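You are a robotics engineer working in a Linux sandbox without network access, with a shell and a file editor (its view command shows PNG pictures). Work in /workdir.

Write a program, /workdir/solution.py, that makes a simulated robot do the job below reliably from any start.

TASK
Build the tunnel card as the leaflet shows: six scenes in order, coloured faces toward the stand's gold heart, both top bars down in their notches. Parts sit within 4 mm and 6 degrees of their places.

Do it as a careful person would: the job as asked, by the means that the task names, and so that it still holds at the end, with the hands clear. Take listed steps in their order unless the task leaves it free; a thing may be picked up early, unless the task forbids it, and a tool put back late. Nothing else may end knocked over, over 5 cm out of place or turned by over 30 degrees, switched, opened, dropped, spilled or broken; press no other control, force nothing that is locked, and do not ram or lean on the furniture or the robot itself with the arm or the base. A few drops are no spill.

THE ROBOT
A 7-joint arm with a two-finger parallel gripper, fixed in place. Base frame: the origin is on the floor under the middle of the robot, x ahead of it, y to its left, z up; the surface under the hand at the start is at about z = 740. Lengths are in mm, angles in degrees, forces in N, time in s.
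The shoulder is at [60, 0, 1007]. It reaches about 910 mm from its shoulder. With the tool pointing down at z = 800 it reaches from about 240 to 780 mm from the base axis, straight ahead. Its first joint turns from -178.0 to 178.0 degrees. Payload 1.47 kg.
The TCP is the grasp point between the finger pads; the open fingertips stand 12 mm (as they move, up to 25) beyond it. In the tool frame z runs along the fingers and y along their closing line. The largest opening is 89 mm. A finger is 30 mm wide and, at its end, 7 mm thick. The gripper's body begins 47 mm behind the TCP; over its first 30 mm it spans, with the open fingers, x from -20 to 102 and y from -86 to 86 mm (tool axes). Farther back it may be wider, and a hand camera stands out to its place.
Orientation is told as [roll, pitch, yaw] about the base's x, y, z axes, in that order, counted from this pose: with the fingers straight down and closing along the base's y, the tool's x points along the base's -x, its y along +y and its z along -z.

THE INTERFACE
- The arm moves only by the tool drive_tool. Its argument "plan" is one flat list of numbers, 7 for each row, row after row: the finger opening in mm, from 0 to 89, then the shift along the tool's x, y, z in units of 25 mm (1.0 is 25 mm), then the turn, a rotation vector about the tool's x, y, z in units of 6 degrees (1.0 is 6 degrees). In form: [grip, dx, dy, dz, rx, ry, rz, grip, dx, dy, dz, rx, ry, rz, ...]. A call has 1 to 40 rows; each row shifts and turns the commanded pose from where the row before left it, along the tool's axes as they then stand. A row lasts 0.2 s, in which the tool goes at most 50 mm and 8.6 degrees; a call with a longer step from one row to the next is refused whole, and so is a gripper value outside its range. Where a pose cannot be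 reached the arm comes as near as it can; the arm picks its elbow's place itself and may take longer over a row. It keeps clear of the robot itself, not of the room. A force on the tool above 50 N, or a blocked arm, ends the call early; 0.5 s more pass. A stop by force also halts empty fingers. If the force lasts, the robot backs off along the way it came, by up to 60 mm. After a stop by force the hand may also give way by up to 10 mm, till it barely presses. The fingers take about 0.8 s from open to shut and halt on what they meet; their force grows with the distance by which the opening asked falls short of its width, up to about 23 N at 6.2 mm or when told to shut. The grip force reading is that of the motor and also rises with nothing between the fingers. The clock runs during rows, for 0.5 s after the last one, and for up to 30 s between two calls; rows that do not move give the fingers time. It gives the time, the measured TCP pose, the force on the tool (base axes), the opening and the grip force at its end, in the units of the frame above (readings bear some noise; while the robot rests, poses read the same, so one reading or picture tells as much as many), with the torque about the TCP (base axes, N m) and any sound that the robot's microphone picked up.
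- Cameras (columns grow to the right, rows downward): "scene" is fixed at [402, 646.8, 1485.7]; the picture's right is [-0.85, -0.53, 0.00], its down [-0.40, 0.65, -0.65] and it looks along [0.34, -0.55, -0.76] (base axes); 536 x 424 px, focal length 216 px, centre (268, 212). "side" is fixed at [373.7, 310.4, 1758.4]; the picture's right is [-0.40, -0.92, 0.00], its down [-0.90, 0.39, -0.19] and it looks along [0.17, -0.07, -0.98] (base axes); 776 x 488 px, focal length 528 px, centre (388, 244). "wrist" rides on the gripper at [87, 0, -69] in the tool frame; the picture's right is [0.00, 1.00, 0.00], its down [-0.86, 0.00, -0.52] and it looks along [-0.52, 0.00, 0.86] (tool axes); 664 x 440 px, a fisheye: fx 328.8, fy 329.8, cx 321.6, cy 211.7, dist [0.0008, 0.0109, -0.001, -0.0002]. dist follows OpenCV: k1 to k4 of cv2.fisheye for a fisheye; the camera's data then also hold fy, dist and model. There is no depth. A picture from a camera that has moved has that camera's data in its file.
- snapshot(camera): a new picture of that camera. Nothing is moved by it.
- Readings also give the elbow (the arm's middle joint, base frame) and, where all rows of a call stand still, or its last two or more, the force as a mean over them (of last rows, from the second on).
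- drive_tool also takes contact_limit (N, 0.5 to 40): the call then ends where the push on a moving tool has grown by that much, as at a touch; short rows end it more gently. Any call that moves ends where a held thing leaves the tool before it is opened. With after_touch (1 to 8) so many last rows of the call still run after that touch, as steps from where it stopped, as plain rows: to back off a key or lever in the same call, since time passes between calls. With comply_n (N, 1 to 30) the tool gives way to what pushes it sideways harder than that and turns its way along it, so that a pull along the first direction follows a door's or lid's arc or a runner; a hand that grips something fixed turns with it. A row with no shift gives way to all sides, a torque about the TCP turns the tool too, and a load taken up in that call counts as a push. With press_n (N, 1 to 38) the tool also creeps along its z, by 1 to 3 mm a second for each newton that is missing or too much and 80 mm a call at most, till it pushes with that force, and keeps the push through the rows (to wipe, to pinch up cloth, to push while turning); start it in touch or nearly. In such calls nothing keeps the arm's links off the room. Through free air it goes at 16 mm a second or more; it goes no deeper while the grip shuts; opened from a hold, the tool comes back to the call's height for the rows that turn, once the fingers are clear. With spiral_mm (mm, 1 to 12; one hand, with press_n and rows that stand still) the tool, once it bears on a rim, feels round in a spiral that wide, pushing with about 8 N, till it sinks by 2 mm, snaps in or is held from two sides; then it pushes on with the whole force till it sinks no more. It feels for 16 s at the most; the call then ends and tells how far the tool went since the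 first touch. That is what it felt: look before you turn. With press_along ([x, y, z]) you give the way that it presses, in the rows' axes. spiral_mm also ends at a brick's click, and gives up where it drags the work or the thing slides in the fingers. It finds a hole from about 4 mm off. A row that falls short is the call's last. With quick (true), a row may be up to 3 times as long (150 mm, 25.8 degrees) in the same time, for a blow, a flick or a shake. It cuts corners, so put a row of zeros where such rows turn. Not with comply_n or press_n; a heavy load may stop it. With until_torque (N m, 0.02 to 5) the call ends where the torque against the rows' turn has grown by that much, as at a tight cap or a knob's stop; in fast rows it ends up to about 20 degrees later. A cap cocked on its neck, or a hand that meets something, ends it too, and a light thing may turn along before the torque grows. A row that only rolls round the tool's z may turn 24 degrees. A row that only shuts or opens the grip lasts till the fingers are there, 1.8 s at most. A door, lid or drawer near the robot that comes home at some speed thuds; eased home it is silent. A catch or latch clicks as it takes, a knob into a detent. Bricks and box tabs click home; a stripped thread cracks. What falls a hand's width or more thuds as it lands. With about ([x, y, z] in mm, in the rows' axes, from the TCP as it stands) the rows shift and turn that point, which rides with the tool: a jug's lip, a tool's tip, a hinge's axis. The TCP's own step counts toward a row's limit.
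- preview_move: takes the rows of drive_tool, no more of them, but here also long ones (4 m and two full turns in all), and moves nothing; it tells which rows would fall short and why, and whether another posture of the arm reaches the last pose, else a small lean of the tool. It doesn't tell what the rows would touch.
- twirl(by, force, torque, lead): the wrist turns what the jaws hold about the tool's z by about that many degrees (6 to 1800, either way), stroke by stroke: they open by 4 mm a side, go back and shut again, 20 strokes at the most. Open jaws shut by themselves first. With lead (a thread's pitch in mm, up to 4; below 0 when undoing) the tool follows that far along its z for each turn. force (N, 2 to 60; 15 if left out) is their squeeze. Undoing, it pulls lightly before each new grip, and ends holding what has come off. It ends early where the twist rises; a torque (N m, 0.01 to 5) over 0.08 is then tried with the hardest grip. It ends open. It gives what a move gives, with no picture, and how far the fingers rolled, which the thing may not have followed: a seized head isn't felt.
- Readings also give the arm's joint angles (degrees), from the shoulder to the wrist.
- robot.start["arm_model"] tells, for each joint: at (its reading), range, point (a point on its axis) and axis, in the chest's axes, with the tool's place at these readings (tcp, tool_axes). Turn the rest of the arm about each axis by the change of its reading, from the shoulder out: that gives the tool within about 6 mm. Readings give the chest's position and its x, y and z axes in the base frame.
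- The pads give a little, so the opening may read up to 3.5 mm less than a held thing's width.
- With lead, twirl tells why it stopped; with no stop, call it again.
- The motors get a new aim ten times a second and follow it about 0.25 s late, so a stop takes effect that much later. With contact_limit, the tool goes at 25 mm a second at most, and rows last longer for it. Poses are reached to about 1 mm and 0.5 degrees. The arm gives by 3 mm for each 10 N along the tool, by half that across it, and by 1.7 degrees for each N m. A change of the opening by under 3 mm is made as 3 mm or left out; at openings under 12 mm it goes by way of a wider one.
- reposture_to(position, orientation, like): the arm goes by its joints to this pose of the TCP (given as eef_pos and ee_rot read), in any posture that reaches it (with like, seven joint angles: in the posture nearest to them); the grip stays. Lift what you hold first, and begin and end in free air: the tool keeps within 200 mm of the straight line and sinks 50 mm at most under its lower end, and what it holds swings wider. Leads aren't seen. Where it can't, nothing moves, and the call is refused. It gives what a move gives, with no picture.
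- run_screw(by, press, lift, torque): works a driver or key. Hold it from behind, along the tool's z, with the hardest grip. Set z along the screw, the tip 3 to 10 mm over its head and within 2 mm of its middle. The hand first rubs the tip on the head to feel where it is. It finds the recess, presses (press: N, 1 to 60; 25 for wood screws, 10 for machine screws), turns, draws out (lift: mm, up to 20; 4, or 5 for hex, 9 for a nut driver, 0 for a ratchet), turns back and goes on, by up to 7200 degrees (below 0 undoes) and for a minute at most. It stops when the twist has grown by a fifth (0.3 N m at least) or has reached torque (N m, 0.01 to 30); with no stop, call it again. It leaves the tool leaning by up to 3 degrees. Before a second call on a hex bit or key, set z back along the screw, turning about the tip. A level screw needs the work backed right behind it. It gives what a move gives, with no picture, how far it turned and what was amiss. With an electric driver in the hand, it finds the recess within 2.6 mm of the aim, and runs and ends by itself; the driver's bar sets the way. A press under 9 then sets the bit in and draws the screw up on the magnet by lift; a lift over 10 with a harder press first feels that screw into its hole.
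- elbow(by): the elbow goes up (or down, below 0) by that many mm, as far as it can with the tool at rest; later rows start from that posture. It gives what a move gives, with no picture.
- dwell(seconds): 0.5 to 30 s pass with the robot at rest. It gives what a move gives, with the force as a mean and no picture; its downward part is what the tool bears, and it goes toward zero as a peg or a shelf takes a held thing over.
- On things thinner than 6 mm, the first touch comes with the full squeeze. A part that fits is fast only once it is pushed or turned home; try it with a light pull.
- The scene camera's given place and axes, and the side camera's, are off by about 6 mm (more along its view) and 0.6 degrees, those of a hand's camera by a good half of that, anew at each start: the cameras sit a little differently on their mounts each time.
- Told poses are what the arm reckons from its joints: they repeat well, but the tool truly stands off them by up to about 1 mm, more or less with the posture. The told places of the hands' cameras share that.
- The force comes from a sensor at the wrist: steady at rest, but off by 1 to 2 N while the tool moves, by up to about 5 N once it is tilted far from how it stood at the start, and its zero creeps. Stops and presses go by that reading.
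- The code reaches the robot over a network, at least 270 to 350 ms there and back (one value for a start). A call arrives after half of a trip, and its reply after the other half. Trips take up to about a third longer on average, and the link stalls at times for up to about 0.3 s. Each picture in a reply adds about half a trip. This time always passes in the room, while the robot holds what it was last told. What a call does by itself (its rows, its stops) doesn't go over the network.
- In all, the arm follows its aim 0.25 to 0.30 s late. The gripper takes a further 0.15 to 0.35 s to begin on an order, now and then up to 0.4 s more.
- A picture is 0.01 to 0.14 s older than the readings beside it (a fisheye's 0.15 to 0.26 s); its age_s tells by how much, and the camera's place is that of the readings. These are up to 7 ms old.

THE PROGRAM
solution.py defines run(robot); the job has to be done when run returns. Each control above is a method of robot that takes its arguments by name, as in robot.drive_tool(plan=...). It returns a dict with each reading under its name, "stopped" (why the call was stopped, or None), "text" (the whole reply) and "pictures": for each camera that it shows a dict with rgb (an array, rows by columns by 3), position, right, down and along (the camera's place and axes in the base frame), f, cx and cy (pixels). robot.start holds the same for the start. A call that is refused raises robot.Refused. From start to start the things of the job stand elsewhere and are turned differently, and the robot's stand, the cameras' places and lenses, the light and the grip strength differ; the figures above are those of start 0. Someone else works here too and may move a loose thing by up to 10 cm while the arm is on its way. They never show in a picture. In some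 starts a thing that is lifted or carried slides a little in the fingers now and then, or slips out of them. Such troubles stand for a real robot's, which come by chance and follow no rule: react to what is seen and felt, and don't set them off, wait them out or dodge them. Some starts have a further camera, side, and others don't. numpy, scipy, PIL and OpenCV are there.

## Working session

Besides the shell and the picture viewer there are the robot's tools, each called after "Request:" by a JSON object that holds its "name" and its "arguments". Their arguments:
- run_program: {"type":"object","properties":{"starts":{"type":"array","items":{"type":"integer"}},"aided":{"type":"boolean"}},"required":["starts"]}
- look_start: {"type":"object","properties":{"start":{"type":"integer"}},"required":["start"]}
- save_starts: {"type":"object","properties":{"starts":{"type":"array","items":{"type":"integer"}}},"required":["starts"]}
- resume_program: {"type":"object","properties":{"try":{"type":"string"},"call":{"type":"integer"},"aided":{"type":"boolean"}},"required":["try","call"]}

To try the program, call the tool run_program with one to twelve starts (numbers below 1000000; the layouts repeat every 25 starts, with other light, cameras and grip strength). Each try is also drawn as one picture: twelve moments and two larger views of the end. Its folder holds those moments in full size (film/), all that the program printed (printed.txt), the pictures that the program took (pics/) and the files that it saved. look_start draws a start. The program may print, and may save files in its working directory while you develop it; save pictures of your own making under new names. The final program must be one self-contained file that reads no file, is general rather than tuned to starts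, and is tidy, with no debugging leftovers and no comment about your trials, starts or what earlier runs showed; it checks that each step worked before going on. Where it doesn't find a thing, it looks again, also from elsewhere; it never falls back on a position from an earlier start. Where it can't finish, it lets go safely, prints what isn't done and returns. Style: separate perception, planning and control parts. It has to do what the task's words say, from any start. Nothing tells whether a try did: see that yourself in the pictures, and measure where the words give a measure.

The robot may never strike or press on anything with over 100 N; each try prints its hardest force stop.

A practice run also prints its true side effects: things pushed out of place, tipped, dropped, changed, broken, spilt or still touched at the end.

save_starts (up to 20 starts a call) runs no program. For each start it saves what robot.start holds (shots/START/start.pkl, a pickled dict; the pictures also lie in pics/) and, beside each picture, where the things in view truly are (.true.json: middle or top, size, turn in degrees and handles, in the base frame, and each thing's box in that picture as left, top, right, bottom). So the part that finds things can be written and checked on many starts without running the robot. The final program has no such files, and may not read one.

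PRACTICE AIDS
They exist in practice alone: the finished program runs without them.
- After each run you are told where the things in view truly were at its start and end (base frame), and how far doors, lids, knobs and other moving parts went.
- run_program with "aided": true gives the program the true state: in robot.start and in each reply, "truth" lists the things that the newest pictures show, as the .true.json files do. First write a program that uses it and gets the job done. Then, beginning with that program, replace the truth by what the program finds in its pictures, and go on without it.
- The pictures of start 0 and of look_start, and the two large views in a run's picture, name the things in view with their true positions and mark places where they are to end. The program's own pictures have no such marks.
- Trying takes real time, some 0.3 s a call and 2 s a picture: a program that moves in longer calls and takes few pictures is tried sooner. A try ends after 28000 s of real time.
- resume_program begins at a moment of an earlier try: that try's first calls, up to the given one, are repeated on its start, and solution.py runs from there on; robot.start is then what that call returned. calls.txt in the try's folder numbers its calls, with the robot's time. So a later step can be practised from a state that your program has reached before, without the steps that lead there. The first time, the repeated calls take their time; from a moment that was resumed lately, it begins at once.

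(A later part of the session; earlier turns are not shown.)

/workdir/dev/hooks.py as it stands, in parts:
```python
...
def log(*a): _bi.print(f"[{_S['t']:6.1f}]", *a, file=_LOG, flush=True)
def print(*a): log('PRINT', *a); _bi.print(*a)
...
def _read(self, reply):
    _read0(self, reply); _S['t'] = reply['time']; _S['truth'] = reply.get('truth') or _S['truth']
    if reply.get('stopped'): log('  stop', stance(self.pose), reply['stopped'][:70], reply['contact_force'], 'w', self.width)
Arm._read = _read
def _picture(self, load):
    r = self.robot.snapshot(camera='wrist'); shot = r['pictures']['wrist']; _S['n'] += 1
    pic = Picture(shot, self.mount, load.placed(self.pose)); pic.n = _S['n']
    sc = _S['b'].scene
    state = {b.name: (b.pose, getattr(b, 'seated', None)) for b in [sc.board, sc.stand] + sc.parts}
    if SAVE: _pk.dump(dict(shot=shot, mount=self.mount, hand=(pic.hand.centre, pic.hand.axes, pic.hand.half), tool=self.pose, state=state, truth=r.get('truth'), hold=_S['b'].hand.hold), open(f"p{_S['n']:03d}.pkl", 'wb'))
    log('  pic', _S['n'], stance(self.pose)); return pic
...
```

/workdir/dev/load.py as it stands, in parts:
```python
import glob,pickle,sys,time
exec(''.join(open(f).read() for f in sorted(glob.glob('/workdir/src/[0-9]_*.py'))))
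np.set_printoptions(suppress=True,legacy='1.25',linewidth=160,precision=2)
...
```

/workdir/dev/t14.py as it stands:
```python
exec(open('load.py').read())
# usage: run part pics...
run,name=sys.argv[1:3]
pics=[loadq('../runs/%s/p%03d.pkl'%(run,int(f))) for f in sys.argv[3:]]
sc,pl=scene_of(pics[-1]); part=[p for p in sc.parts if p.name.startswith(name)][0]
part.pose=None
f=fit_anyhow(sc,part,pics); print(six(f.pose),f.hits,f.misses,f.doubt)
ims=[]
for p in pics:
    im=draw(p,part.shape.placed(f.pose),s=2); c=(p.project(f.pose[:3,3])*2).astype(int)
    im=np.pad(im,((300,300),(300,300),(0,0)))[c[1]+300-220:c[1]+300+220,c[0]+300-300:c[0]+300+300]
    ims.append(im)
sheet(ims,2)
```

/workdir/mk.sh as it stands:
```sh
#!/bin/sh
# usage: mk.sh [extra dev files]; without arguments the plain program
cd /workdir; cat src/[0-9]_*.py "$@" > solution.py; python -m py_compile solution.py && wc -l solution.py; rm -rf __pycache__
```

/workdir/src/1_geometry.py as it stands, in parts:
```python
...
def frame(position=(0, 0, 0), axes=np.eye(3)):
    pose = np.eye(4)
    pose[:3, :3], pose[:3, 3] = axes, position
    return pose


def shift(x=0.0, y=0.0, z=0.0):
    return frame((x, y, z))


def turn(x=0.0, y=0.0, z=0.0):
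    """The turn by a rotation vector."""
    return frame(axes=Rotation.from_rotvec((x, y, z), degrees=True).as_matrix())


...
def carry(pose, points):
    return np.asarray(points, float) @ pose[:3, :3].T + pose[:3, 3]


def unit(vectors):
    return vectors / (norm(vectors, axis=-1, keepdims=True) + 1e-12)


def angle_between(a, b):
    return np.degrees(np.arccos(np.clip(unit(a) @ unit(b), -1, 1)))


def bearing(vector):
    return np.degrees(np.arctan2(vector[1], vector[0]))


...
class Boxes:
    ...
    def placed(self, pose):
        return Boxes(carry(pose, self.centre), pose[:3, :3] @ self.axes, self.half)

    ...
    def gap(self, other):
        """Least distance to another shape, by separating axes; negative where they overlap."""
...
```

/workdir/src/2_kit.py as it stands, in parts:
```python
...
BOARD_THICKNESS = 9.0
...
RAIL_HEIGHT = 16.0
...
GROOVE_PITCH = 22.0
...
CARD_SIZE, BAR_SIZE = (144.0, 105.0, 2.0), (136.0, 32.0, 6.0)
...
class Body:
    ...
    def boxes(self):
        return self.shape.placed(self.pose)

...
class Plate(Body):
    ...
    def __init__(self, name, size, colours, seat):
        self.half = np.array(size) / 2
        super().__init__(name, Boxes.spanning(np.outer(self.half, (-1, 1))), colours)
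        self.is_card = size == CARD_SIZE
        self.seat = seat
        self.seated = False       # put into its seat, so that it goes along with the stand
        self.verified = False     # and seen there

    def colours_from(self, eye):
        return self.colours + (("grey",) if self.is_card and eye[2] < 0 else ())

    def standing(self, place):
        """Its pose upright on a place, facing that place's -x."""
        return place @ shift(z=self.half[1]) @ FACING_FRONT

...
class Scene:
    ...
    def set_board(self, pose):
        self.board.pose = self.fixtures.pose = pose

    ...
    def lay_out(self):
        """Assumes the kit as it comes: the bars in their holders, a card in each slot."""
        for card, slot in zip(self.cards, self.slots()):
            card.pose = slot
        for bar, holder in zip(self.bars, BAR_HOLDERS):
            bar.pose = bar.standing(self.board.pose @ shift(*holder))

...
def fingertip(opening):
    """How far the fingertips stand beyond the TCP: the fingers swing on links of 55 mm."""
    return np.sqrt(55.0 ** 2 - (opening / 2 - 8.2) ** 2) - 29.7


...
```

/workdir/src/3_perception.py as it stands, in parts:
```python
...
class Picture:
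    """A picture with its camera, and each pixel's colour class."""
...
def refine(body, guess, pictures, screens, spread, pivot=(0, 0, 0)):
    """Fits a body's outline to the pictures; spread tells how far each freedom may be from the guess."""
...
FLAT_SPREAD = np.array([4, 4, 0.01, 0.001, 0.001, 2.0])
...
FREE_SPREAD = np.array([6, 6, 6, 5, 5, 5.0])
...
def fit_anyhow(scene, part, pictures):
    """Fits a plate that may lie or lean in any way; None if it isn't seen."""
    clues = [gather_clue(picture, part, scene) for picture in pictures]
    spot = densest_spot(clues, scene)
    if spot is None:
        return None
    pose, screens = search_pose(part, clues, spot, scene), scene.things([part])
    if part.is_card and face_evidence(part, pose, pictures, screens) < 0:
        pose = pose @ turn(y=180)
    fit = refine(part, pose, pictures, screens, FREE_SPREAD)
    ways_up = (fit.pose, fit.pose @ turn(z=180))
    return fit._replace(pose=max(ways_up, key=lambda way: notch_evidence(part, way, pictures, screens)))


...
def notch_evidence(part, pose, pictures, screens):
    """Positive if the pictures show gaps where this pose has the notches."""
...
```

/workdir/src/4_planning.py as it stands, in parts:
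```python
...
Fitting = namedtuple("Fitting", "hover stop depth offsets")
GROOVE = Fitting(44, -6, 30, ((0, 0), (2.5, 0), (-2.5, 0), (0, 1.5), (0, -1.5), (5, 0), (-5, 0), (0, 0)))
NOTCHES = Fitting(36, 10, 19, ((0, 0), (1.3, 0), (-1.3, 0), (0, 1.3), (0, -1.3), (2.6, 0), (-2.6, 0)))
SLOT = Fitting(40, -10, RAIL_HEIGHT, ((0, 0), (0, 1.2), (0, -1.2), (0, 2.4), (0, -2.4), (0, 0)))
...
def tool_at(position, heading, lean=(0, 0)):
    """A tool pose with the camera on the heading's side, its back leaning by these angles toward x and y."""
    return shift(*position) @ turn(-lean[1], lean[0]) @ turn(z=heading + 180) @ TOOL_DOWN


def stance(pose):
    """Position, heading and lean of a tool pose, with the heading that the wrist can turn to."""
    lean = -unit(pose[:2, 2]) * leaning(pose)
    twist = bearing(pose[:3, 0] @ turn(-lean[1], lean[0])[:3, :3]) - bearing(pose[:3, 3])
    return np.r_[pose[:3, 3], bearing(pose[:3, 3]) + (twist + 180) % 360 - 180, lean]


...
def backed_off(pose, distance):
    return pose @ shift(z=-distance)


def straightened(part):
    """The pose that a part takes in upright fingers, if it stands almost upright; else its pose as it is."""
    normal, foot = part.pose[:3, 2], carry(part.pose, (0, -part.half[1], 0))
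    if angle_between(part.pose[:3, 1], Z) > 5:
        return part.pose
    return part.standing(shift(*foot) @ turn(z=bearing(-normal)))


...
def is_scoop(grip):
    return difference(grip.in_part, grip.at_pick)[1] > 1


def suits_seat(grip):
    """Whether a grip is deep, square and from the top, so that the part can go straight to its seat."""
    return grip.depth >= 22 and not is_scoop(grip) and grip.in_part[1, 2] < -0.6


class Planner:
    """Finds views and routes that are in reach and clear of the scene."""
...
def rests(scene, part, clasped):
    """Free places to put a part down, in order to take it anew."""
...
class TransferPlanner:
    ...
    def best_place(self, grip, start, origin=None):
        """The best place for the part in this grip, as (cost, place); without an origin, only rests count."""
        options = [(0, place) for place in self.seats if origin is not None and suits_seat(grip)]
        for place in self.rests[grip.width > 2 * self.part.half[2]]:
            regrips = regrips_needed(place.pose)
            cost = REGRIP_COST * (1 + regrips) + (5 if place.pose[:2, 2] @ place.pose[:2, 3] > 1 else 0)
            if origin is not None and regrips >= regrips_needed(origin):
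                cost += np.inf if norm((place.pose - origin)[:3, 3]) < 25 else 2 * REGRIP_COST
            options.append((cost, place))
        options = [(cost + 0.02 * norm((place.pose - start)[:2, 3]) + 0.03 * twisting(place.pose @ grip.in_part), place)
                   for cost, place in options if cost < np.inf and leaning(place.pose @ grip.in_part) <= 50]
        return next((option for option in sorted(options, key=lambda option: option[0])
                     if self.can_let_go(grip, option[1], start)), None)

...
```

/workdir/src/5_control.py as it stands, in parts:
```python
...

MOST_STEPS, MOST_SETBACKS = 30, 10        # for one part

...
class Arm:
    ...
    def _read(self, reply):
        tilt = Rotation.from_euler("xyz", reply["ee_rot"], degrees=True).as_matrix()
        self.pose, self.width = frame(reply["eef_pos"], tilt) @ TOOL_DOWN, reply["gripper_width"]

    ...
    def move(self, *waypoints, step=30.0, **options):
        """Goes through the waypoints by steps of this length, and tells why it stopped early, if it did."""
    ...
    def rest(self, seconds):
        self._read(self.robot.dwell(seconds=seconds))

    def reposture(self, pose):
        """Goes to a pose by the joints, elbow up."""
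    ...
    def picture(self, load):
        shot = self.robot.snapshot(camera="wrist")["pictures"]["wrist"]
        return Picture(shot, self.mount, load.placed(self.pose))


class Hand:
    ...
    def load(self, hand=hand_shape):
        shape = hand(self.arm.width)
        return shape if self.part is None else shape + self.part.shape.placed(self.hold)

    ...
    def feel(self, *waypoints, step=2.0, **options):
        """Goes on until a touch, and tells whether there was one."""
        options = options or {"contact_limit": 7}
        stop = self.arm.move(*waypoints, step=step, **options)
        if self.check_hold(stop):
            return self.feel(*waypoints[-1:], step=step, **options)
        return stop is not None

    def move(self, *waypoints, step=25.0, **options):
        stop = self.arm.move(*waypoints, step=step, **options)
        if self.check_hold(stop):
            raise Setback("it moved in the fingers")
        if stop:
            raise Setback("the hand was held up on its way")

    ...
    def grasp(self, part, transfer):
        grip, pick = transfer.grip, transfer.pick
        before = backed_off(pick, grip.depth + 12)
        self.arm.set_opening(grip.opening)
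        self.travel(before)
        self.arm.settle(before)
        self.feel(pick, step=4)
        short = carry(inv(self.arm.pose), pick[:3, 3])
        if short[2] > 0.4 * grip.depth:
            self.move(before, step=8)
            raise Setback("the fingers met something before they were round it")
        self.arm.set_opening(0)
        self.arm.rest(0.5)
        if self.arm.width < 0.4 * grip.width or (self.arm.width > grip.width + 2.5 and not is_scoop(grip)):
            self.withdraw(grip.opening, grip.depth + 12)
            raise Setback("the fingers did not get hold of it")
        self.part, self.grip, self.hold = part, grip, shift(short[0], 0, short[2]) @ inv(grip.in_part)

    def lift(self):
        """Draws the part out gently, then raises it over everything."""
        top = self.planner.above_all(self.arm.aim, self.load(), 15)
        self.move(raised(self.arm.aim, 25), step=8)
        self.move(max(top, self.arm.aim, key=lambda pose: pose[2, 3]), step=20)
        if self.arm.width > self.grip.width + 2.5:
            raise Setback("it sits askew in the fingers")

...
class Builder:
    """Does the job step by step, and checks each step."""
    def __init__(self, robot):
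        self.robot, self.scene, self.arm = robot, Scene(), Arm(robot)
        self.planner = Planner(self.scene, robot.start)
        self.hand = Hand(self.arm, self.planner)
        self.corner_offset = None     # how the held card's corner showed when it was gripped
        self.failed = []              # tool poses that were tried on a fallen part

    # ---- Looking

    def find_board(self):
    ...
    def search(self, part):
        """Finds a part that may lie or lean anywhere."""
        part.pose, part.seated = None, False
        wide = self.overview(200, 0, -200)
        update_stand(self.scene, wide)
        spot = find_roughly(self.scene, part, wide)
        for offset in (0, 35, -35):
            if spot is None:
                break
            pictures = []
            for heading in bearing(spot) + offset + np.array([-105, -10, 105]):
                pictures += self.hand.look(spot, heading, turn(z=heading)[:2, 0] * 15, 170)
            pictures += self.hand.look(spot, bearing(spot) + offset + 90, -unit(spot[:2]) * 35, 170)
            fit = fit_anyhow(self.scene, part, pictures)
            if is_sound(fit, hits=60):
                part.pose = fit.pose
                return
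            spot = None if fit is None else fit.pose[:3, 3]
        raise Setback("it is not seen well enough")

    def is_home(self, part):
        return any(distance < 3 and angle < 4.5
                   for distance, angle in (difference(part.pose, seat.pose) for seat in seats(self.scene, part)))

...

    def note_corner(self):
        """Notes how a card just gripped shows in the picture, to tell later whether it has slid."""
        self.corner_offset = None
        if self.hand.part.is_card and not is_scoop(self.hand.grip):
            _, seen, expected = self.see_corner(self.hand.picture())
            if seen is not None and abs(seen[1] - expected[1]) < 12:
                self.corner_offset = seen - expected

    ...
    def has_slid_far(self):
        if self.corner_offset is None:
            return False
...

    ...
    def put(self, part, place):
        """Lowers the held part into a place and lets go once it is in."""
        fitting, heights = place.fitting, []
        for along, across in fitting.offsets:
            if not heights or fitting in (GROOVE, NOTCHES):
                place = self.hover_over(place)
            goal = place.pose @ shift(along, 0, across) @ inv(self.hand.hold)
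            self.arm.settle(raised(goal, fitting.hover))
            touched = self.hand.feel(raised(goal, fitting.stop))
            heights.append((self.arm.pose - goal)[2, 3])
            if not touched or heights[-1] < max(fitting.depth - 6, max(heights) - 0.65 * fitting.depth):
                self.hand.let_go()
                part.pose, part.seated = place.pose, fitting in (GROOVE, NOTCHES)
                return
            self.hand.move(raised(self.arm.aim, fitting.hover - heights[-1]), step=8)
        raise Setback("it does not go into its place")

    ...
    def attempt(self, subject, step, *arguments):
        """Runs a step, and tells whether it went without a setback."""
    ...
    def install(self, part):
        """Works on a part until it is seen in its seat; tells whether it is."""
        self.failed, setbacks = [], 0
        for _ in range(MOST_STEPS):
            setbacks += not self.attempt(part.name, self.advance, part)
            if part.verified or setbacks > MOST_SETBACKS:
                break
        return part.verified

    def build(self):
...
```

```bash
cd /workdir && python - <<'E'
def sub(p,a,b):
    s=open(p).read(); assert s.count(a)==1,(p,a,s.count(a)); open(p,'w').write(s.replace(a,b))
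K,P,N,C=('src/2_kit.py','src/3_perception.py','src/4_planning.py','src/5_control.py')
sub(K,'''        self.verified = False     # and seen there
''','''        self.verified = False     # and seen there
        if not self.is_card:
            # A bar's notches are flared, so that its lower edge is straight only at the teeth between them.
            x, y, _ = self.edges[0].T
            straight = (y > 0.5 - self.half[1]) | (np.abs(x - GROOVE_PITCH * np.round(x / GROOVE_PITCH)) < 3.5)
            self.edges = tuple(values[straight] for values in self.edges)
''')
sub(P,'''    fit = refine(part, pose, pictures, screens, FREE_SPREAD)
    ways_up = (fit.pose, fit.pose @ turn(z=180))
    return fit._replace(pose=max(ways_up, key=lambda way: notch_evidence(part, way, pictures, screens)))
''','''    pose = refine(part, pose, pictures, screens, FREE_SPREAD).pose
    pose = max((pose, pose @ turn(z=180)), key=lambda way: notch_evidence(part, way, pictures, screens))
    fit = refine(part, pose, pictures, screens, FREE_SPREAD)
    flat = laid_flat(scene, part, fit.pose)
    if flat is not None:
        lying = refine(part, flat, pictures, screens, FLAT_SPREAD)
        if lying.hits > 0.8 * fit.hits and part.shape.placed(lying.pose).gap(screens) > -1.5:
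            return lying
    return fit


def laid_flat(scene, part, pose):
    """The pose lying flat on the board, the rails or the table that is close to this one; None if there is none."""
    normal = pose[:3, 2] * np.sign(pose[2, 2])
    heights = scene.level + part.half[2] + np.array([0, RAIL_HEIGHT, -BOARD_THICKNESS])
    height = heights[np.abs(heights - pose[2, 3]).argmin()]
    if angle_between(normal, Z) > (3 if part.is_card else 12) or abs(height - pose[2, 3]) > 3:
        return None
    levelling = turn(*unit(np.cross(normal, Z)) * angle_between(normal, Z))
    return shift(*pose[:2, 3], height) @ levelling @ frame(axes=pose[:3, :3])
''')
sub(N,'''    """The pose that a part takes in upright fingers, if it stands almost upright; else its pose as it is."""
    normal, foot = part.pose[:3, 2], carry(part.pose, (0, -part.half[1], 0))
    if angle_between(part.pose[:3, 1], Z) > 5:
        return part.pose
    return part.standing(shift(*foot) @ turn(z=bearing(-normal)))
''','''    """The pose that a part takes in upright fingers, if it stands almost upright; else its pose as it is."""
    lean = np.degrees(np.arctan2(part.pose[2, 2], part.pose[2, 1]))
    if abs(lean) > 5:
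        return part.pose
    return part.pose @ shift(y=-part.half[1]) @ turn(x=lean) @ shift(y=part.half[1])
''')
sub(C,'''        shot = self.robot.snapshot(camera="wrist")["pictures"]["wrist"]
        return Picture(shot, self.mount, load.placed(self.pose))
''','''        reply = self.robot.snapshot(camera="wrist")
        self._read(reply)
        return Picture(reply["pictures"]["wrist"], self.mount, load.placed(self.pose))
''')
sub('dev/hooks.py',"shot = r['pictures']['wrist']; _S['n'] += 1","shot = r['pictures']['wrist']; _S['n'] += 1; self._read(r)")
E
cd dev; python t14.py 018_start15 left 90 91 92 93;python t14.py 018_start15 left 76 77 78 79; python t14.py 018_start15 left 83 84 85 86;  grep -E "fit_anyhow|find_roughly" ../runs/018_start15/log.txt | tail -9 | cut -c1-170; ls ../runs/018_start15 | grep -v pkl; sed -n '1,3p;500,503p' ../runs/018_start15/calls.txt | cut -c1-200
```

```text
[369.73 566.05 751.82  -0.    -0.   -90.28] 242 1 [0.16 0.12 0.01 0.   0.   0.17]
[ 372.59  428.54  760.43 -106.68  106.99  -34.56] 277 6 [0.13 0.09 0.12 0.43 0.13 0.13]
[373.9  427.91 764.91 -69.58 -68.57  69.23] 204 1 [0.19 0.31 0.12 0.46 0.17 0.44]
[1322.1] fit_anyhow  left bar [p132,p133,p134,p135] => Fit([410.8 567.1 754.5  -8.7   9.3 -96.7] hits 344 miss 35 doubt 0.28) 
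[1368.6] find_roughly  left bar [p136,p137,p138] => [417.6 555.3 783.8] 
[1395.4] fit_anyhow  left bar [p139,p140,p141,p142] => Fit([ 418.4  567.8  754.1 -125.7 -118.8   10.3] hits 217 miss 42 doubt 0.23) (2.1s)
[1434.9] fit_anyhow  left bar [p143,p144,p145,p146] => Fit([418.7 567.9 753.4  -6.4   6.2 -93. ] hits 230 miss 35 doubt 0.18) (2.7s)
[1480.4] fit_anyhow  left bar [p147,p148,p149,p150] => Fit([ 418.5  567.9  753.7 -127.3 -119.9    9.1] hits 253 miss 50 doubt 0.22) (2.0s)
[1497.5] find_roughly  left bar [p151,p152,p153] => [417.6 555.3 783.8] 
[1524.3] fit_anyhow  left bar [p154,p155,p156,p157] => Fit([418.3 567.9 754.7  -8.5   8.6 -92.9] hits 253 miss 45 doubt 0.18) (2.6s)
[1564.3] fit_anyhow  left bar [p158,p159,p160,p161] => Fit([418.2 567.9 754.5  -7.1   6.2 -93.3] hits 227 miss 46 doubt 0.21) (2.6s)
[1610.0] fit_anyhow  left bar [p162,p163,p164,p165] => Fit([418.7 567.9 753.2  -5.9   5.1 -93.1] hits 264 miss 42 doubt 0.21) (2.7s)
calls.txt
film
film.png
log.txt
pics
printed.txt
solution.py
1 6.0 s reposture_to
2 8.0 s drive_tool
3 8.3 s preview_move
500 801.9 s preview_move
501 803.6 s drive_tool
502 803.9 s preview_move
503 806.9 s drive_tool
```

```bash
cd /workdir && cat > dev/ed.py <<'E'
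def sub(p,a,b):
    s=open('/workdir/'+p).read(); assert s.count(a)==1,(p,a,s.count(a)); open('/workdir/'+p,'w').write(s.replace(a,b))
G,K,P,N,C=('src/1_geometry.py','src/2_kit.py','src/3_perception.py','src/4_planning.py','src/5_control.py')
H='dev/hooks.py'
E
python - <<'E'
exec(open('dev/ed.py').read())
sub(N,'''    lean = np.degrees(np.arctan2(part.pose[2, 2], part.pose[2, 1]))
    if abs(lean) > 5:
        return part.pose
''','''    lean = np.degrees(np.arctan2(part.pose[2, 2], part.pose[2, 1]))
    if abs(lean) > 5 or part.pose[2, 1] < 0.9:
        return part.pose
''')
sub(N,'''def suits_seat(grip):''','''def is_clasp(grip):
    return grip.width == BAR_SIZE[1]


def suits_seat(grip):''')
sub(N,'self.rests[grip.width > 2 * self.part.half[2]]','self.rests[is_clasp(grip)]')
sub(N,'NOTCHES = Fitting(36, 10, 19, ((0, 0), (1.3, 0), (-1.3, 0), (0, 1.3), (0, -1.3), (2.6, 0), (-2.6, 0)))',
      'NOTCHES = Fitting(42, 10, 19, ((0, 0), (2, 0), (-2, 0), (0, 1.3), (0, -1.3), (0, 0)))')
sub(C,'''        self.feel(pick, step=4)
        short =''','''        if not is_clasp(grip):
            self.feel(pick, step=4)
        elif self.feel(backed_off(pick, 4), backed_off(pick, -2.5), contact_limit=3):
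            # The fingertips have found what the bar lies on; they come forward as they shut.
            self.move(backed_off(self.arm.aim, fingertip(grip.width) - fingertip(grip.opening) + 0.3), step=3)
        short =''')
sub(C,'''            if not touched or heights[-1] < max(fitting.depth - 6, max(heights) - 0.65 * fitting.depth):
''','''            is_in = not touched or heights[-1] < max(fitting.depth - 6, max(heights) - 0.65 * fitting.depth)
            # A bar that has sunk in the fingers comes to rest early, at whatever offset.
            has_sunk = fitting is NOTCHES and len(heights) == len(fitting.offsets) and heights[-1] < min(heights) + 1.5
            if is_in or has_sunk:
''')
sub(C,'''        part.pose, part.seated = None, False
        self.note_corner()
        try:
            self.hand.lift()
            if self.has_slid_far():
''','''        self.note_corner(hidden=part.seated or part.boxes.gap(self.scene.stand.boxes) < 0)
        part.pose, part.seated = None, False
        try:
            self.hand.lift()
            if self.put_backs < MOST_PUT_BACKS and self.has_slid_far():
                self.put_backs += 1
''')
sub(C,'''    def note_corner(self):''','''    def note_corner(self, hidden):''')
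sub(C,'''and not is_scoop(self.hand.grip):
            _, seen''','''and not is_scoop(self.hand.grip) and not hidden:
            _, seen''')
sub(C,'''        self.failed = []              # tool poses that were tried on a fallen part
''','''        self.failed = []              # tool poses that were tried on a fallen part
        self.put_backs = 0            # how often the part in work was put back after a slide
''')
sub(C,'MOST_STEPS, MOST_SETBACKS = 30, 10        # for one part','MOST_STEPS, MOST_PUT_BACKS = 36, 6        # for one part')
sub(C,'''        self.failed, setbacks = [], 0
        for _ in range(MOST_STEPS):
            setbacks += not self.attempt(part.name, self.advance, part)
            if part.verified or setbacks > MOST_SETBACKS:
                break
        return part.verified
''','''        self.failed, self.put_backs = [], 0
        for _ in range(MOST_STEPS):
            self.attempt(part.name, self.advance, part)
            if part.verified:
                break
        return part.verified
''')
E
cat > dev/mkresume.py <<'E'
"""usage: mkresume.py RUN PICNO -> dev/resume.py that restores the state saved with that picture; prints the call number"""
import sys,pickle,numpy as np,re
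run,n=sys.argv[1],int(sys.argv[2])
d=pickle.load(open(f'/workdir/runs/{run}/p{n:03d}.pkl','rb'))
st=pickle.load(open('/workdir/shots/0/start.pkl','rb'))
L=lambda T: None if T is None else np.round(T,6).tolist()
state={k:(L(p),s) for k,(p,s) in d['state'].items()}
start={k:st[k] for k in ('arm_model','chest position','chest axes')}
open('/workdir/dev/resume.py','w').write(f'''
_STATE={state!r}
_START={start!r}
_planner0=Planner.__init__
Planner.__init__=lambda self,scene,start:_planner0(self,scene,{{**_START,**start}})
def _survey(self):
    sc=self.scene; self.arm.mount=np.array({L(d['mount'])!r}); sc.set_board(np.array(_STATE['board'][0])); sc.stand.pose=np.array(_STATE['stand'][0])
    for p in sc.parts:
        T,s=_STATE[p.name]; p.pose=None if T is None else np.array(T); p.seated=p.verified=bool(s) and p.name not in {sys.argv[3:]!r}
Builder.survey=_survey
_install0=Builder.install
Builder.install=lambda self,part: part.verified or _install0(self,part)
''')
t=[float(l[1:7]) for l in open(f'/workdir/runs/{run}/log.txt') if re.search(rf'pic {n} ',l)][0]
print(t,[l.strip() for l in open(f'/workdir/runs/{run}/calls.txt') if abs(float(l.split()[1])-t)<1.5])
E
python dev/mkresume.py 018_start15 87 && ./mk.sh dev/hooks.py dev/resume.py
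```

```text
860.7 ['529 860.7 s drive_tool', '530 861.0 s snapshot', '531 861.5 s preview_move', '532 861.8 s preview_move']
1718 solution.py
```

Request:
{"name": "resume_program", "arguments": {"try": "018_start15", "call": 529}}

```text
start 15: the program ran to its end; ended at 868 s after 8 calls; force stops 0; side effects: none; picture: runs/019_start15/film.png
truly, at the start (base frame, mm): sky scene card middle [509.0, 115.0, 801.0], turned -90.0 degrees; mountain scene card middle [463.0, 565.0, 801.0], turned -90.0 degrees; forest scene card middle [554.0, 115.0, 801.0], turned -90.0 degrees; cottage scene card middle [554.0, 565.0, 801.0], turned -90.0 degrees; garden scene card middle [464.0, 115.0, 801.0], turned -90.0 degrees; window scene card middle [505.0, 565.0, 802.0], turned -90.0 degrees; notched top bar middle [387.0, 428.0, 765.0], turned 0.0 degrees; notched top bar middle [387.0, 252.0, 765.0], turned 0.0 degrees
truly, at the end (base frame, mm): sky scene card middle [587.0, 339.0, 823.0], turned -90.0 degrees; mountain scene card middle [565.0, 339.0, 823.0], turned -90.0 degrees; forest scene card middle [543.0, 339.0, 823.0], turned -90.0 degrees; cottage scene card middle [521.0, 340.0, 823.0], turned -90.0 degrees; garden scene card middle [499.0, 340.0, 823.0], turned -90.0 degrees; window scene card middle [477.0, 340.0, 823.0], turned -90.0 degrees; notched top bar middle [370.0, 566.0, 752.0], turned 1.0 degrees; notched top bar middle [532.0, 295.0, 873.0], turned -90.0 degrees; grooved card stand middle [532.0, 340.0, 775.0], turned -90.0 degrees; teal work board middle [473.0, 340.0, 752.0], turned -90.0 degrees; tunnel card leaflet middle [777.0, 299.0, 873.0], turned -91.0 degrees
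Stopped early: KeyError('ee_rot')
Stopped early: KeyError('ee_rot')
Not in its seat: left bar
```

```bash
cd /workdir && cat > dev/lg.sh <<'E'
#!/bin/sh
# usage: lg.sh RUN [from [to]]
awk -F'[][]' -v a=${2:-0} -v b=${3:-99999} '$2+0>=a && $2+0<=b' /workdir/runs/$1/log.txt | grep -v -E "track_stand|  pic |evidence|is_home.*False|feel  => False" | sed -e 's/stopped in row/row/; s/the force on the tool changed by as much as was aske*d*/touch/; s/; the commanded pose is *//; s/  */ /g' | cut -c1-190
E
chmod +x dev/lg.sh; ls runs | tail -2; dev/lg.sh $(ls runs | tail -1)
```

```text
018_start7
019_start15
[ 863.4] Traceback (most recent call last):
 File "solution.py", line 1703, in _build
 try: _build0(self)
 ~~~~~~~^^^^^^
 File "solution.py", line 1627, in build
 if not self.install(part):
 ~~~~~~~~~~~~^^^^^^
 File "solution.py", line 1718, in <lambda>
 Builder.install=lambda self,part: part.verified or _install0(self,part)
 ~~~~~~~~~^^^^^^^^^^^
 File "solution.py", line 1619, in install
 self.attempt(part.name, self.advance, part)
 ~~~~~~~~~~~~^^^^^^^^^^^^^^^^^^^^^^^^^^^^^^^
 File "solution.py", line 1609, in attempt
 step(*arguments)
 ~~~~^^^^^^^^^^^^
 File "solution.py", line 1593, in advance
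 self.locate(part)
 ~~~~~~~~~~~^^^^^^
 File "solution.py", line 1564, in locate
 self.search(part)
 ~~~~~~~~~~~^^^^^^
 File "solution.py", line 1413, in search
 wide = self.overview(200, 0, -200)
 File "solution.py", line 1354, in overview
 pictures += self.hand.look(spot, bearing(spot) + 125, -15 * self.scene.board.pose[:2, 0], 320)
 ~~~~~~~~~~~~~~^^^^^^^^^^^^^^^^^^^^^^^^^^^^^^^^^^^^^^^^^^^^^^^^^^^^^^^^^^^^^^^^^^^^
 File "solution.py", line 1273, in look
 return [self.picture()]
 ~~~~~~~~~~~~^^
 File "solution.py", line 1229, in picture
 return self.arm.picture(self.load(lambda opening: finger_shape(opening) + GRIPPER_BODY))
 ~~~~~~~~~~~~~~~~^^^^^^^^^^^^^^^^^^^^^^^^^^^^^^^^^^^^^^^^^^^^^^^^^^^^^^^^^^^^^^^^^
 File "solution.py", line 1661, in _picture
 r = self.robot.snapshot(camera='wrist'); shot = r['pictures']['wrist']; _S['n'] += 1; self._read(r)
 ~~~~~~~~~~^^^
 File "solution.py", line 1657, in _read
 _read0(self, reply); _S['t'] = reply['time']; _S['truth'] = reply.get('truth') or _S['truth']
 ~~~~~~^^^^^^^^^^^^^
 File "solution.py", line 1149, in _read
 tilt = Rotation.from_euler("xyz", reply["ee_rot"], degrees=True).as_matrix()
 ~~~~~^^^^^^^^^^
KeyError: 'ee_rot'

[ 863.4] PRINT Stopped early: KeyError('ee_rot')
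[ 867.5] PRINT Stopped early: KeyError('ee_rot')
[ 867.5] PRINT Not in its seat: left bar
```

```bash
cd /workdir && python - <<'E'
exec(open('dev/ed.py').read())
sub(C,'''        reply = self.robot.snapshot(camera="wrist")
        self._read(reply)
        return Picture(reply["pictures"]["wrist"], self.mount, load.placed(self.pose))
''','''        """A picture taken at rest, so that it matches the tool's pose."""
        self.rest(0.5)
        shot = self.robot.snapshot(camera="wrist")["pictures"]["wrist"]
        return Picture(shot, self.mount, load.placed(self.pose))
''')
sub(H,"; self._read(r)","")
sub(H,"    r = self.robot.snapshot(camera='wrist')","    self.rest(0.5); r = self.robot.snapshot(camera='wrist')")
E
./mk.sh dev/hooks.py dev/resume.py
```

```text
1719 solution.py
```

Request:
{"name": "resume_program", "arguments": {"try": "018_start15", "call": 529}}

```text
start 15: the program ran to its end; ended at 1256 s after 224 calls; force stops 0; side effects: pressed on wallx- with the arm or base; picture: runs/020_start15/film.png
truly, at the start (base frame, mm): sky scene card middle [509.0, 115.0, 801.0], turned -90.0 degrees; mountain scene card middle [463.0, 565.0, 801.0], turned -90.0 degrees; forest scene card middle [554.0, 115.0, 801.0], turned -90.0 degrees; cottage scene card middle [554.0, 565.0, 801.0], turned -90.0 degrees; garden scene card middle [464.0, 115.0, 801.0], turned -90.0 degrees; window scene card middle [505.0, 565.0, 802.0], turned -90.0 degrees; notched top bar middle [387.0, 428.0, 765.0], turned 0.0 degrees; notched top bar middle [387.0, 252.0, 765.0], turned 0.0 degrees
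truly, at the end (base frame, mm): sky scene card middle [588.0, 339.0, 823.0], turned -90.0 degrees; mountain scene card middle [566.0, 339.0, 823.0], turned -90.0 degrees; forest scene card middle [543.0, 339.0, 823.0], turned -90.0 degrees; cottage scene card middle [521.0, 340.0, 823.0], turned -90.0 degrees; garden scene card middle [499.0, 340.0, 823.0], turned -90.0 degrees; window scene card middle [477.0, 340.0, 823.0], turned -90.0 degrees; notched top bar middle [533.0, 385.0, 873.0], turned 90.0 degrees; notched top bar middle [532.0, 295.0, 873.0], turned -90.0 degrees; grooved card stand middle [532.0, 340.0, 775.0], turned -90.0 degrees; teal work board middle [473.0, 340.0, 752.0], turned -90.0 degrees; tunnel card leaflet middle [777.0, 299.0, 873.0], turned -91.0 degrees
left bar: the hand was held up on its way
left bar: the hand was held up on its way
left bar: the hand was held up on its way
left bar: the hand was held up on its way
The tunnel card is built.
```

```bash
cd /workdir && dev/lg.sh $(ls runs | tail -1) | head -60
```

```text
[ 875.6] find_roughly left bar [p1,p2,p3] => [357.6 540.4 873.8] 
[ 905.2] fit_anyhow left bar [p4,p5,p6,p7] => Fit([369.4 566.3 751.8 -0. -0. -90.2] hits 231 miss 1 doubt 0.16) (2.4s)
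[ 905.2] choose_transfer left bar => T(depth 5 open 46 scoop 0 at [0. 0.] pick [369.4 566.3 774.8 89.8 -0. 0. ] -> hover 25 [506.7 115.1 767.8 0. 0. 89.9]) (3.7s)
[ 955.0] stop [506.8 115.4 789.7 -90. 0.1 -0. ] row 16: touch [-0.2, 1.1, 1.4] w 31.7
[ 955.0] feel => True 
[ 984.7] find_roughly left bar [p8,p9,p10] => [506.8 135.1 783.8] 
[1016.2] fit_anyhow left bar [p11,p12,p13,p14] => Fit([507.2 115.6 767.8 -0. 0. 89.8] hits 212 miss 0 doubt 0.13) (2.6s)
[1016.2] choose_transfer left bar => T(depth 11 open 26 scoop 45 at [ 0. 30.1] pick [482.9 115.7 781.6 -90.2 -45. 0.2] -> hover 25 [381.7 115.4 764.8 69.2 -69.4 -69.4]) (4.6s)
[1035.8] PRINT left bar: the hand was held up on its way
[1059.8] find_roughly left bar [p15,p16,p17] => [506.8 135.1 783.8] 
[1091.0] fit_anyhow left bar [p18,p19,p20,p21] => Fit([507.1 115.6 767.8 -0. 0. 89.8] hits 213 miss 0 doubt 0.14) (2.5s)
[1091.0] choose_transfer left bar => T(depth 11 open 26 scoop 45 at [ 0. 30.1] pick [482.8 115.7 781.6 89.8 -45. 0.2] -> hover 25 [381.7 115.4 764.8 69.2 -69.4 -69.4]) (4.6s)
[1144.8] stop [382.3 116.1 797.3 -90.2 0.1 0.1] row 15: touch [-0.1, 1.2, 1.1] w 6.1
[1144.8] feel => True 
[1159.8] stop [353.8 118. 946.8 76.2 -15.1 2.9] row 30: the arm was blocked (forearm on something outside); [-0.2, 1.0, 1.0] w 16.6
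[1159.8] PRINT left bar: the hand was held up on its way
[1162.9] stop [354.5 113.8 946.2 79.2 -15.7 3.7] row 3: the arm was blocked (forearm on something outside); [-0.3, 0.6, 0.9] w 16.6
[1162.9] PRINT left bar: the hand was held up on its way
[1172.1] fit_standing left bar [p22] => Fit([382.9 115.4 764.8 68.7 -69.1 -69.8] hits 62 miss 0 doubt 0.44) 
[1172.1] choose_transfer left bar => T(depth 22 open 24 scoop 0 at [ 0. 19.1] pick [382.7 115.4 783.8 89.7 -0. -0. ] -> hover 42 [533.6 384.8 872.8 0.3 127.2 127.2]) 
[1178.5] stop [352.4 116.4 948.4 89. -15.8 2.1] row 2: the arm was blocked (forearm on something outside); [-0.3, 1.2, 0.9] w 24.0
[1178.5] PRINT left bar: the hand was held up on its way
[1186.5] fit_standing left bar [p23] => Fit([382.8 115.4 764.7 68.6 -68.9 -69.8] hits 62 miss 0 doubt 0.44) 
[1186.5] choose_transfer left bar => T(depth 22 open 24 scoop 0 at [ 0. 19.1] pick [382.6 115.4 783.8 -90.3 -0. -0. ] -> hover 42 [533.6 384.8 872.8 90. -0.2 -0.2]) 
[1246.8] fit_standing left bar [p26,p27] => Fit([533.3 384.7 873.2 90.3 -0. 0.1] hits 119 miss 0 doubt 0.23) 
[1246.8] is_home left bar => True 
[1255.7] PRINT The tunnel card is built.
```

View /workdir/runs/020_start15/film.png

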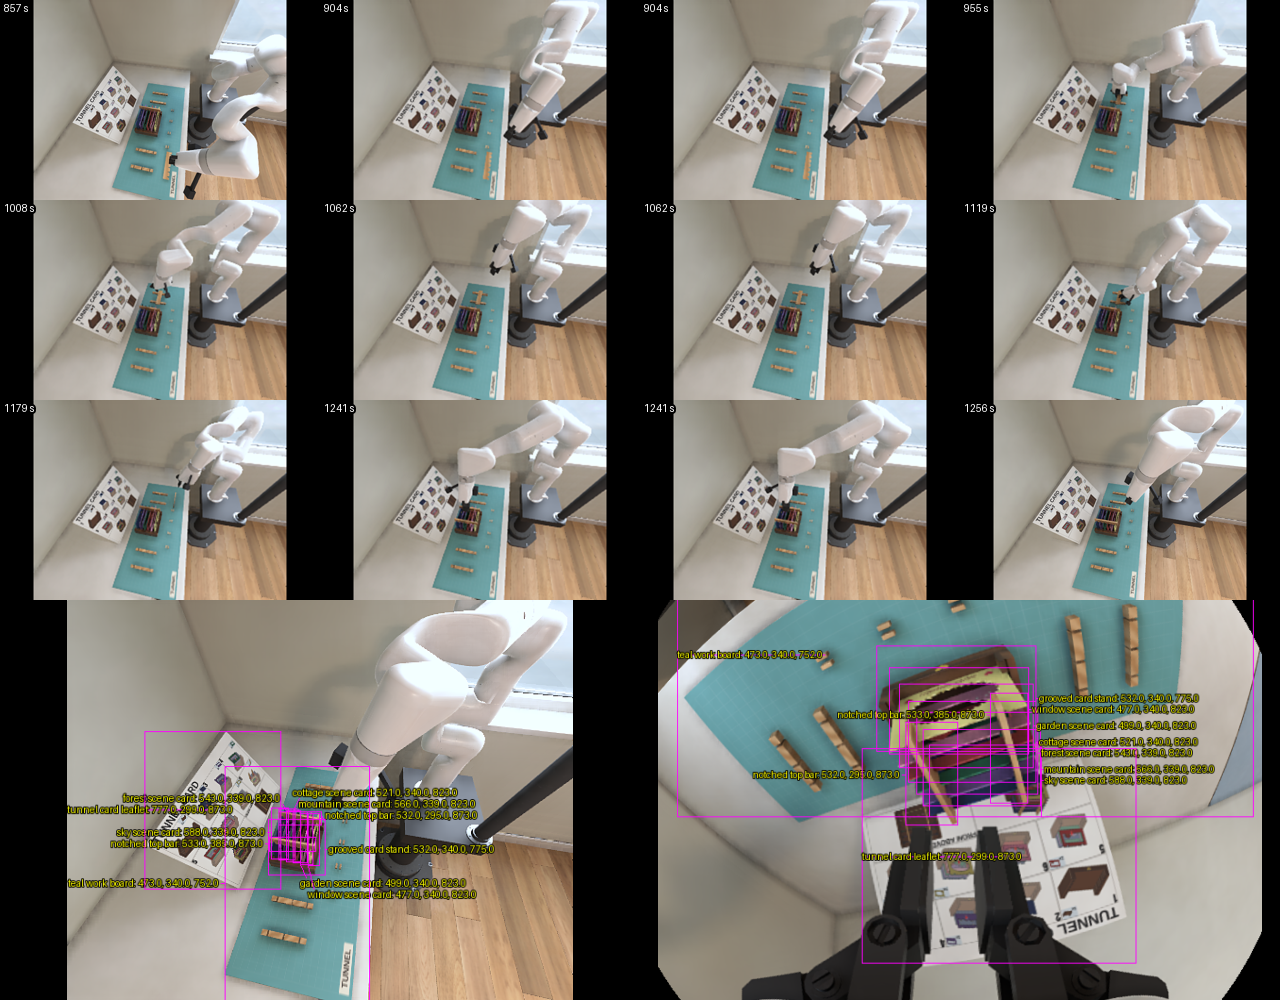

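```bash
cd /workdir && python - <<'E'
import pickle,numpy as np
np.set_printoptions(suppress=True,precision=1,linewidth=160)
s=pickle.load(open('shots/15/start.pkl','rb'))
print([k for k in s]); m=s['arm_model']
for k in m: print(k,np.round(np.array(m[k],float),2).tolist())
print(s['chest position'],s['elbow'],s['joint angles'])
E
```

```text
['stopped', 'text', 'time', 'eef_pos', 'ee_rot', 'contact_force', 'wrist_torque', 'gripper_width', 'gripper_force', 'joint angles', 'elbow', 'chest position', 'chest axes', 'pictures', 'arm_model']
at [-94.72, -44.06, 49.22, 123.78, 31.8, 88.72, 124.21]
range [[-175.0, 175.0], [-116.0, 118.0], [-175.0, 175.0], [-3.0, 181.0], [-175.0, 175.0], [-95.0, 178.0], [-175.0, 175.0]]
point [[60.0, 0.0, 0.0], [60.0, 0.0, 0.0], [76.8, 203.1, 210.6], [114.4, 175.2, 234.4], [341.8, -85.9, 292.7], [341.8, -85.9, 292.7], [384.7, -148.6, 195.7]]
axis [[0.0, 0.0, 1.0], [1.0, -0.08, 0.0], [0.06, 0.69, 0.72], [0.7, 0.49, -0.53], [0.56, -0.83, -0.02], [0.83, 0.56, 0.0], [0.0, 0.0, -1.0]]
slides [0.0, 0.0, 0.0, 0.0, 0.0, 0.0, 0.0]
tcp [384.7, -148.6, 45.9]
tool_axes [[-1.0, -0.0, -0.0], [-0.0, 1.0, 0.0], [0.0, 0.0, -1.0]]
[0.1, -0.0, 1007.2] [114.1, 175.1, 1241.0] [-94.7, -44.1, 49.2, 123.8, 31.8, 88.7, 124.2]
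```

```bash
cd /workdir && python - <<'E'
exec(open('dev/ed.py').read())
sub(H,"""    if reply.get('stopped')""","""    _bi.print(reply['time'], *stance(self.pose).round(1), *reply['elbow'], *reply['joint angles'], file=_ELB, flush=True)
    if reply.get('stopped')""")
sub(H,"_S = {","_ELB = open('elbow.txt', 'w'); _S = {")
E
./mk.sh dev/hooks.py dev/resume.py
```

```text
1720 solution.py
```

Request:
{"name": "resume_program", "arguments": {"try": "018_start15", "call": 529}}

```text
start 15: the program ran to its end; ended at 1224 s after 208 calls; force stops 0; side effects: none; picture: runs/021_start15/film.png
truly, at the start (base frame, mm): sky scene card middle [509.0, 115.0, 801.0], turned -90.0 degrees; mountain scene card middle [463.0, 565.0, 801.0], turned -90.0 degrees; forest scene card middle [554.0, 115.0, 801.0], turned -90.0 degrees; cottage scene card middle [554.0, 565.0, 801.0], turned -90.0 degrees; garden scene card middle [464.0, 115.0, 801.0], turned -90.0 degrees; window scene card middle [505.0, 565.0, 802.0], turned -90.0 degrees; notched top bar middle [387.0, 428.0, 765.0], turned 0.0 degrees; notched top bar middle [387.0, 252.0, 765.0], turned 0.0 degrees
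truly, at the end (base frame, mm): sky scene card middle [587.0, 339.0, 823.0], turned -90.0 degrees; mountain scene card middle [566.0, 339.0, 823.0], turned -90.0 degrees; forest scene card middle [543.0, 339.0, 823.0], turned -90.0 degrees; cottage scene card middle [521.0, 340.0, 823.0], turned -90.0 degrees; garden scene card middle [500.0, 340.0, 823.0], turned -90.0 degrees; window scene card middle [477.0, 340.0, 823.0], turned -90.0 degrees; notched top bar middle [532.0, 385.0, 873.0], turned 90.0 degrees; notched top bar middle [532.0, 295.0, 873.0], turned -90.0 degrees; grooved card stand middle [532.0, 340.0, 775.0], turned -90.0 degrees; teal work board middle [473.0, 340.0, 752.0], turned -90.0 degrees; tunnel card leaflet middle [777.0, 299.0, 873.0], turned -91.0 degrees
left bar: the hand was held up on its way
The tunnel card is built.
```

```bash
cd /workdir && R=$(ls runs | tail -1); dev/lg.sh $R | grep -E "stop|PRINT" | head; python - $R <<'E'
import sys,numpy as np
np.set_printoptions(suppress=True,linewidth=200)
a=np.loadtxt(f'/workdir/runs/{sys.argv[1]}/elbow.txt'); last=None
for r in a:
    if last is None or np.abs(r[7:10]-last).max()>45: print(r[0],r[1:7].round().astype(int),r[7:10].round().astype(int),r[10:].round().astype(int)); last=r[7:10]
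E
```

```text
[ 957.2] stop [507.1 115.5 789.5 -90.3 -0. -0.1] row 15: touch [-0.3, 0.4, 1.3] w 32.0
[1038.3] PRINT left bar: the hand was held up on its way
[1142.4] stop [382.2 116.2 797. 90. 0.3 0. ] row 14: touch [0.1, 1.7, 1.3] w 6.1
[1223.7] PRINT The tunnel card is built.
860.7 [ 409  540 1078  172  -15    0] [ 119  189 1229] [-100  -33  149   61    4   82 -118]
868.9 [ 410  341 1079  160  -15    0] [  92   -2 1303] [ -90    8  142  109  -18   69 -102]
874.3 [ 409  140 1079  141  -15    0] [  47 -157 1260] [-106   40  146  129  -33   76  -91]
884.5 [ 388  507 1038  -49   10  -11] [ 127  161 1248] [-102  -27  143   76   31   83   89]
903.9 [ 304  459 1014  146  -19  -29] [  94  -26 1302] [-82  14 145 135 -28  23 -63]
917.7 [370 566 942  90   0   0] [ 115  223 1196] [-96 -42 143  68  24  77 -40]
947.0 [507 116 943 -90   0   0] [  91  121 1277] [-80 -23  86 120  26  64  85]
953.3 [507 116 813 -90   0   0] [ 138  155 1249] [-100  -31  113  127   40   47   76]
964.6 [507 116 942 -90   0   0] [  92  120 1278] [-80 -23  87 120  26  64  85]
973.5 [ 409  540 1077  173  -15    0] [ 112  194 1227] [ -96  -34  143   61    8   81 -120]
980.0 [ 409  341 1078  160  -15    0] [  95   -3 1303] [ -86    9  138  109  -19   70 -102]
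985.4 [ 409  140 1078  141  -15    0] [  53 -163 1256] [-103   41  144  129  -34   77  -90]
996.7 [507  91 948 -90   0 -15] [ 102   -7 1302] [-130    3  136  124   15   58   88]
1003.1 [550 139 948   5  15   1] [ 198   82 1258] [-140  -24  148   91   13   84    1]
1010.6 [485 173 949 120  -8  13] [ 103   19 1301] [-116    1  145  122  -18   60  -82]
1015.1 [427 114 953 105 -28  -8] [ -24 -120 1266] [-135   38  150  160  -40   29  -59]
1036.9 [467 115 950 -90 -45   0] [  -5  -47 1294] [-153   25  165  157  -81   14  176]
1049.0 [ 411  539 1078  173  -15    0] [ 122  188 1229] [-101  -33  151   60    3   82 -118]
1055.5 [ 410  340 1079  160  -15    0] [  92   -3 1303] [ -91    9  143  109  -18   69 -103]
1060.9 [ 409  140 1078  141  -15    0] [  44 -157 1260] [-107   40  146  130  -33   75  -91]
1072.2 [507  91 948 -90   0 -15] [ 101   -6 1302] [-136    3  141  124   15   58   88]
1078.6 [551 139 948   5  15   1] [ 198   85 1257] [-138  -24  146   91   14   84    0]
1086.0 [485 174 948 120  -8  13] [ 102   19 1301] [-117    2  146  122  -18   60  -82]
1090.4 [427 114 950 105 -28  -7] [ -23 -118 1268] [-136   37  150  160  -39   29  -59]
1105.6 [466 115 950  90 -45   0] [   0  -68 1290] [-144   27  157  157  -82   18   -5]
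1112.9 [466 115 797  90 -45   0] [ 127   40 1294] [-125   -6  143  148 -146   19   74]
1126.1 [483 115 938  90 -45   0] [  31  -73 1294] [-134   23  146  153  -91   19    2]
1130.7 [382 117 964  90   0   0] [  43 -136 1271] [-112   34  138  140  -24   68  -49]
1137.5 [382 116 819  90   0   0] [  92  -61 1297] [-103   15  120  153  -22   37  -54]
1149.7 [381 115 944  90   0   0] [  46 -134 1272] [-111   34  136  143  -25   65  -49]
1151.7 [350 120 948  90 -17   2] [ -12 -171 1240] [-121   47  152  158  -38   59  -34]
1163.5 [383 116 944  90   0   0] [  48 -135 1272] [-111   34  136  143  -25   65  -48]
1169.7 [382 115 817  90   0   0] [  93  -59 1297] [-103   15  120  153  -22   37  -54]
1177.6 [383 115 784  90   0   0] [ 108   -6 1301] [-94   4 112 155 -10  28 -63]
1184.8 [383 115 939  90   0   0] [  50 -132 1274] [-110   33  135  143  -25   64  -48]
1190.5 [534 385 955  -1   0   0] [ 163  174 1225] [-110  -35  137   80   24   74   26]
1208.1 [531 343 981   0   0 -22] [ 141  100 1276] [-113  -17  138  102   36   60   10]
1213.8 [524 420 984   0  -4  18] [ 189  219 1162] [-112  -51  135   49   16   97   35]
1222.4 [ 409  340 1077  160  -15    0] [  87    2 1303] [ -99    8  150  109  -17   69 -104]
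```

```bash
cd /workdir && cat > dev/probe_elbow.py <<'E'

def run(robot):
    b = Builder(robot); arm = b.arm
    def show(tag):
        r = robot.dwell(seconds=0.5); log(tag, stance(arm.pose).round(), np.round(r['elbow']), np.round(r['joint angles']))
    b.find_board(); b.scene.lay_out(); b.scene.stand.pose = b.scene.board.pose
    show('start')
    arm.reposture(tool_at(carry(b.scene.board.pose, (-60, 0, 330)), bearing(b.scene.board.pose[:3, 3]) + 125)); show('reposture')
    P = [tool_at((409, 140, 1079), 141, (-15, 0)), tool_at((409, 540, 1079), 172, (-15, 0)), tool_at((409, 140, 1079), 141, (-15, 0)),
         tool_at((383, 116, 944), 90), tool_at((534, 385, 955), 0), tool_at((383, 116, 944), -90), tool_at((383, 116, 944), 0), tool_at((383, 116, 944), 90)]
    for p in P: arm.move(p); show('move')
    r = robot.elbow(by=100); arm._read(r); log(r['text'][:200]); show('elbow')
    for p in P: arm.move(p); show('move')
    arm.reposture(P[-1]); show('reposture')
    for p in P: arm.move(p); show('move')
E
./mk.sh dev/hooks.py dev/probe_elbow.py
```

```text
1723 solution.py
```

Request:
{"name": "run_program", "arguments": {"starts": [15]}}

```text
start 15: the program ran to its end; ended at 128 s after 55 calls; force stops 0; side effects: none; picture: runs/022_start15/film.png
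truly, at the start (base frame, mm): sky scene card middle [509.0, 115.0, 801.0], turned -90.0 degrees; mountain scene card middle [463.0, 565.0, 801.0], turned -90.0 degrees; forest scene card middle [554.0, 115.0, 801.0], turned -90.0 degrees; cottage scene card middle [554.0, 565.0, 801.0], turned -90.0 degrees; garden scene card middle [464.0, 115.0, 801.0], turned -90.0 degrees; window scene card middle [505.0, 565.0, 802.0], turned -90.0 degrees; notched top bar middle [387.0, 428.0, 765.0], turned 0.0 degrees; notched top bar middle [387.0, 252.0, 765.0], turned 0.0 degrees
truly, at the end (base frame, mm): sky scene card middle [509.0, 115.0, 801.0], turned -90.0 degrees; mountain scene card middle [463.0, 565.0, 801.0], turned -90.0 degrees; forest scene card middle [554.0, 115.0, 801.0], turned -90.0 degrees; cottage scene card middle [554.0, 565.0, 801.0], turned -90.0 degrees; garden scene card middle [464.0, 115.0, 801.0], turned -90.0 degrees; window scene card middle [505.0, 565.0, 802.0], turned -90.0 degrees; notched top bar middle [387.0, 428.0, 765.0], turned 0.0 degrees; notched top bar middle [387.0, 252.0, 765.0], turned 0.0 degrees; teal work board middle [472.0, 340.0, 752.0], turned -90.0 degrees; grooved card stand middle [532.0, 340.0, 775.0], turned -90.0 degrees; tunnel card leaflet middle [777.0, 299.0, 873.0], turned -91.0 degrees
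```

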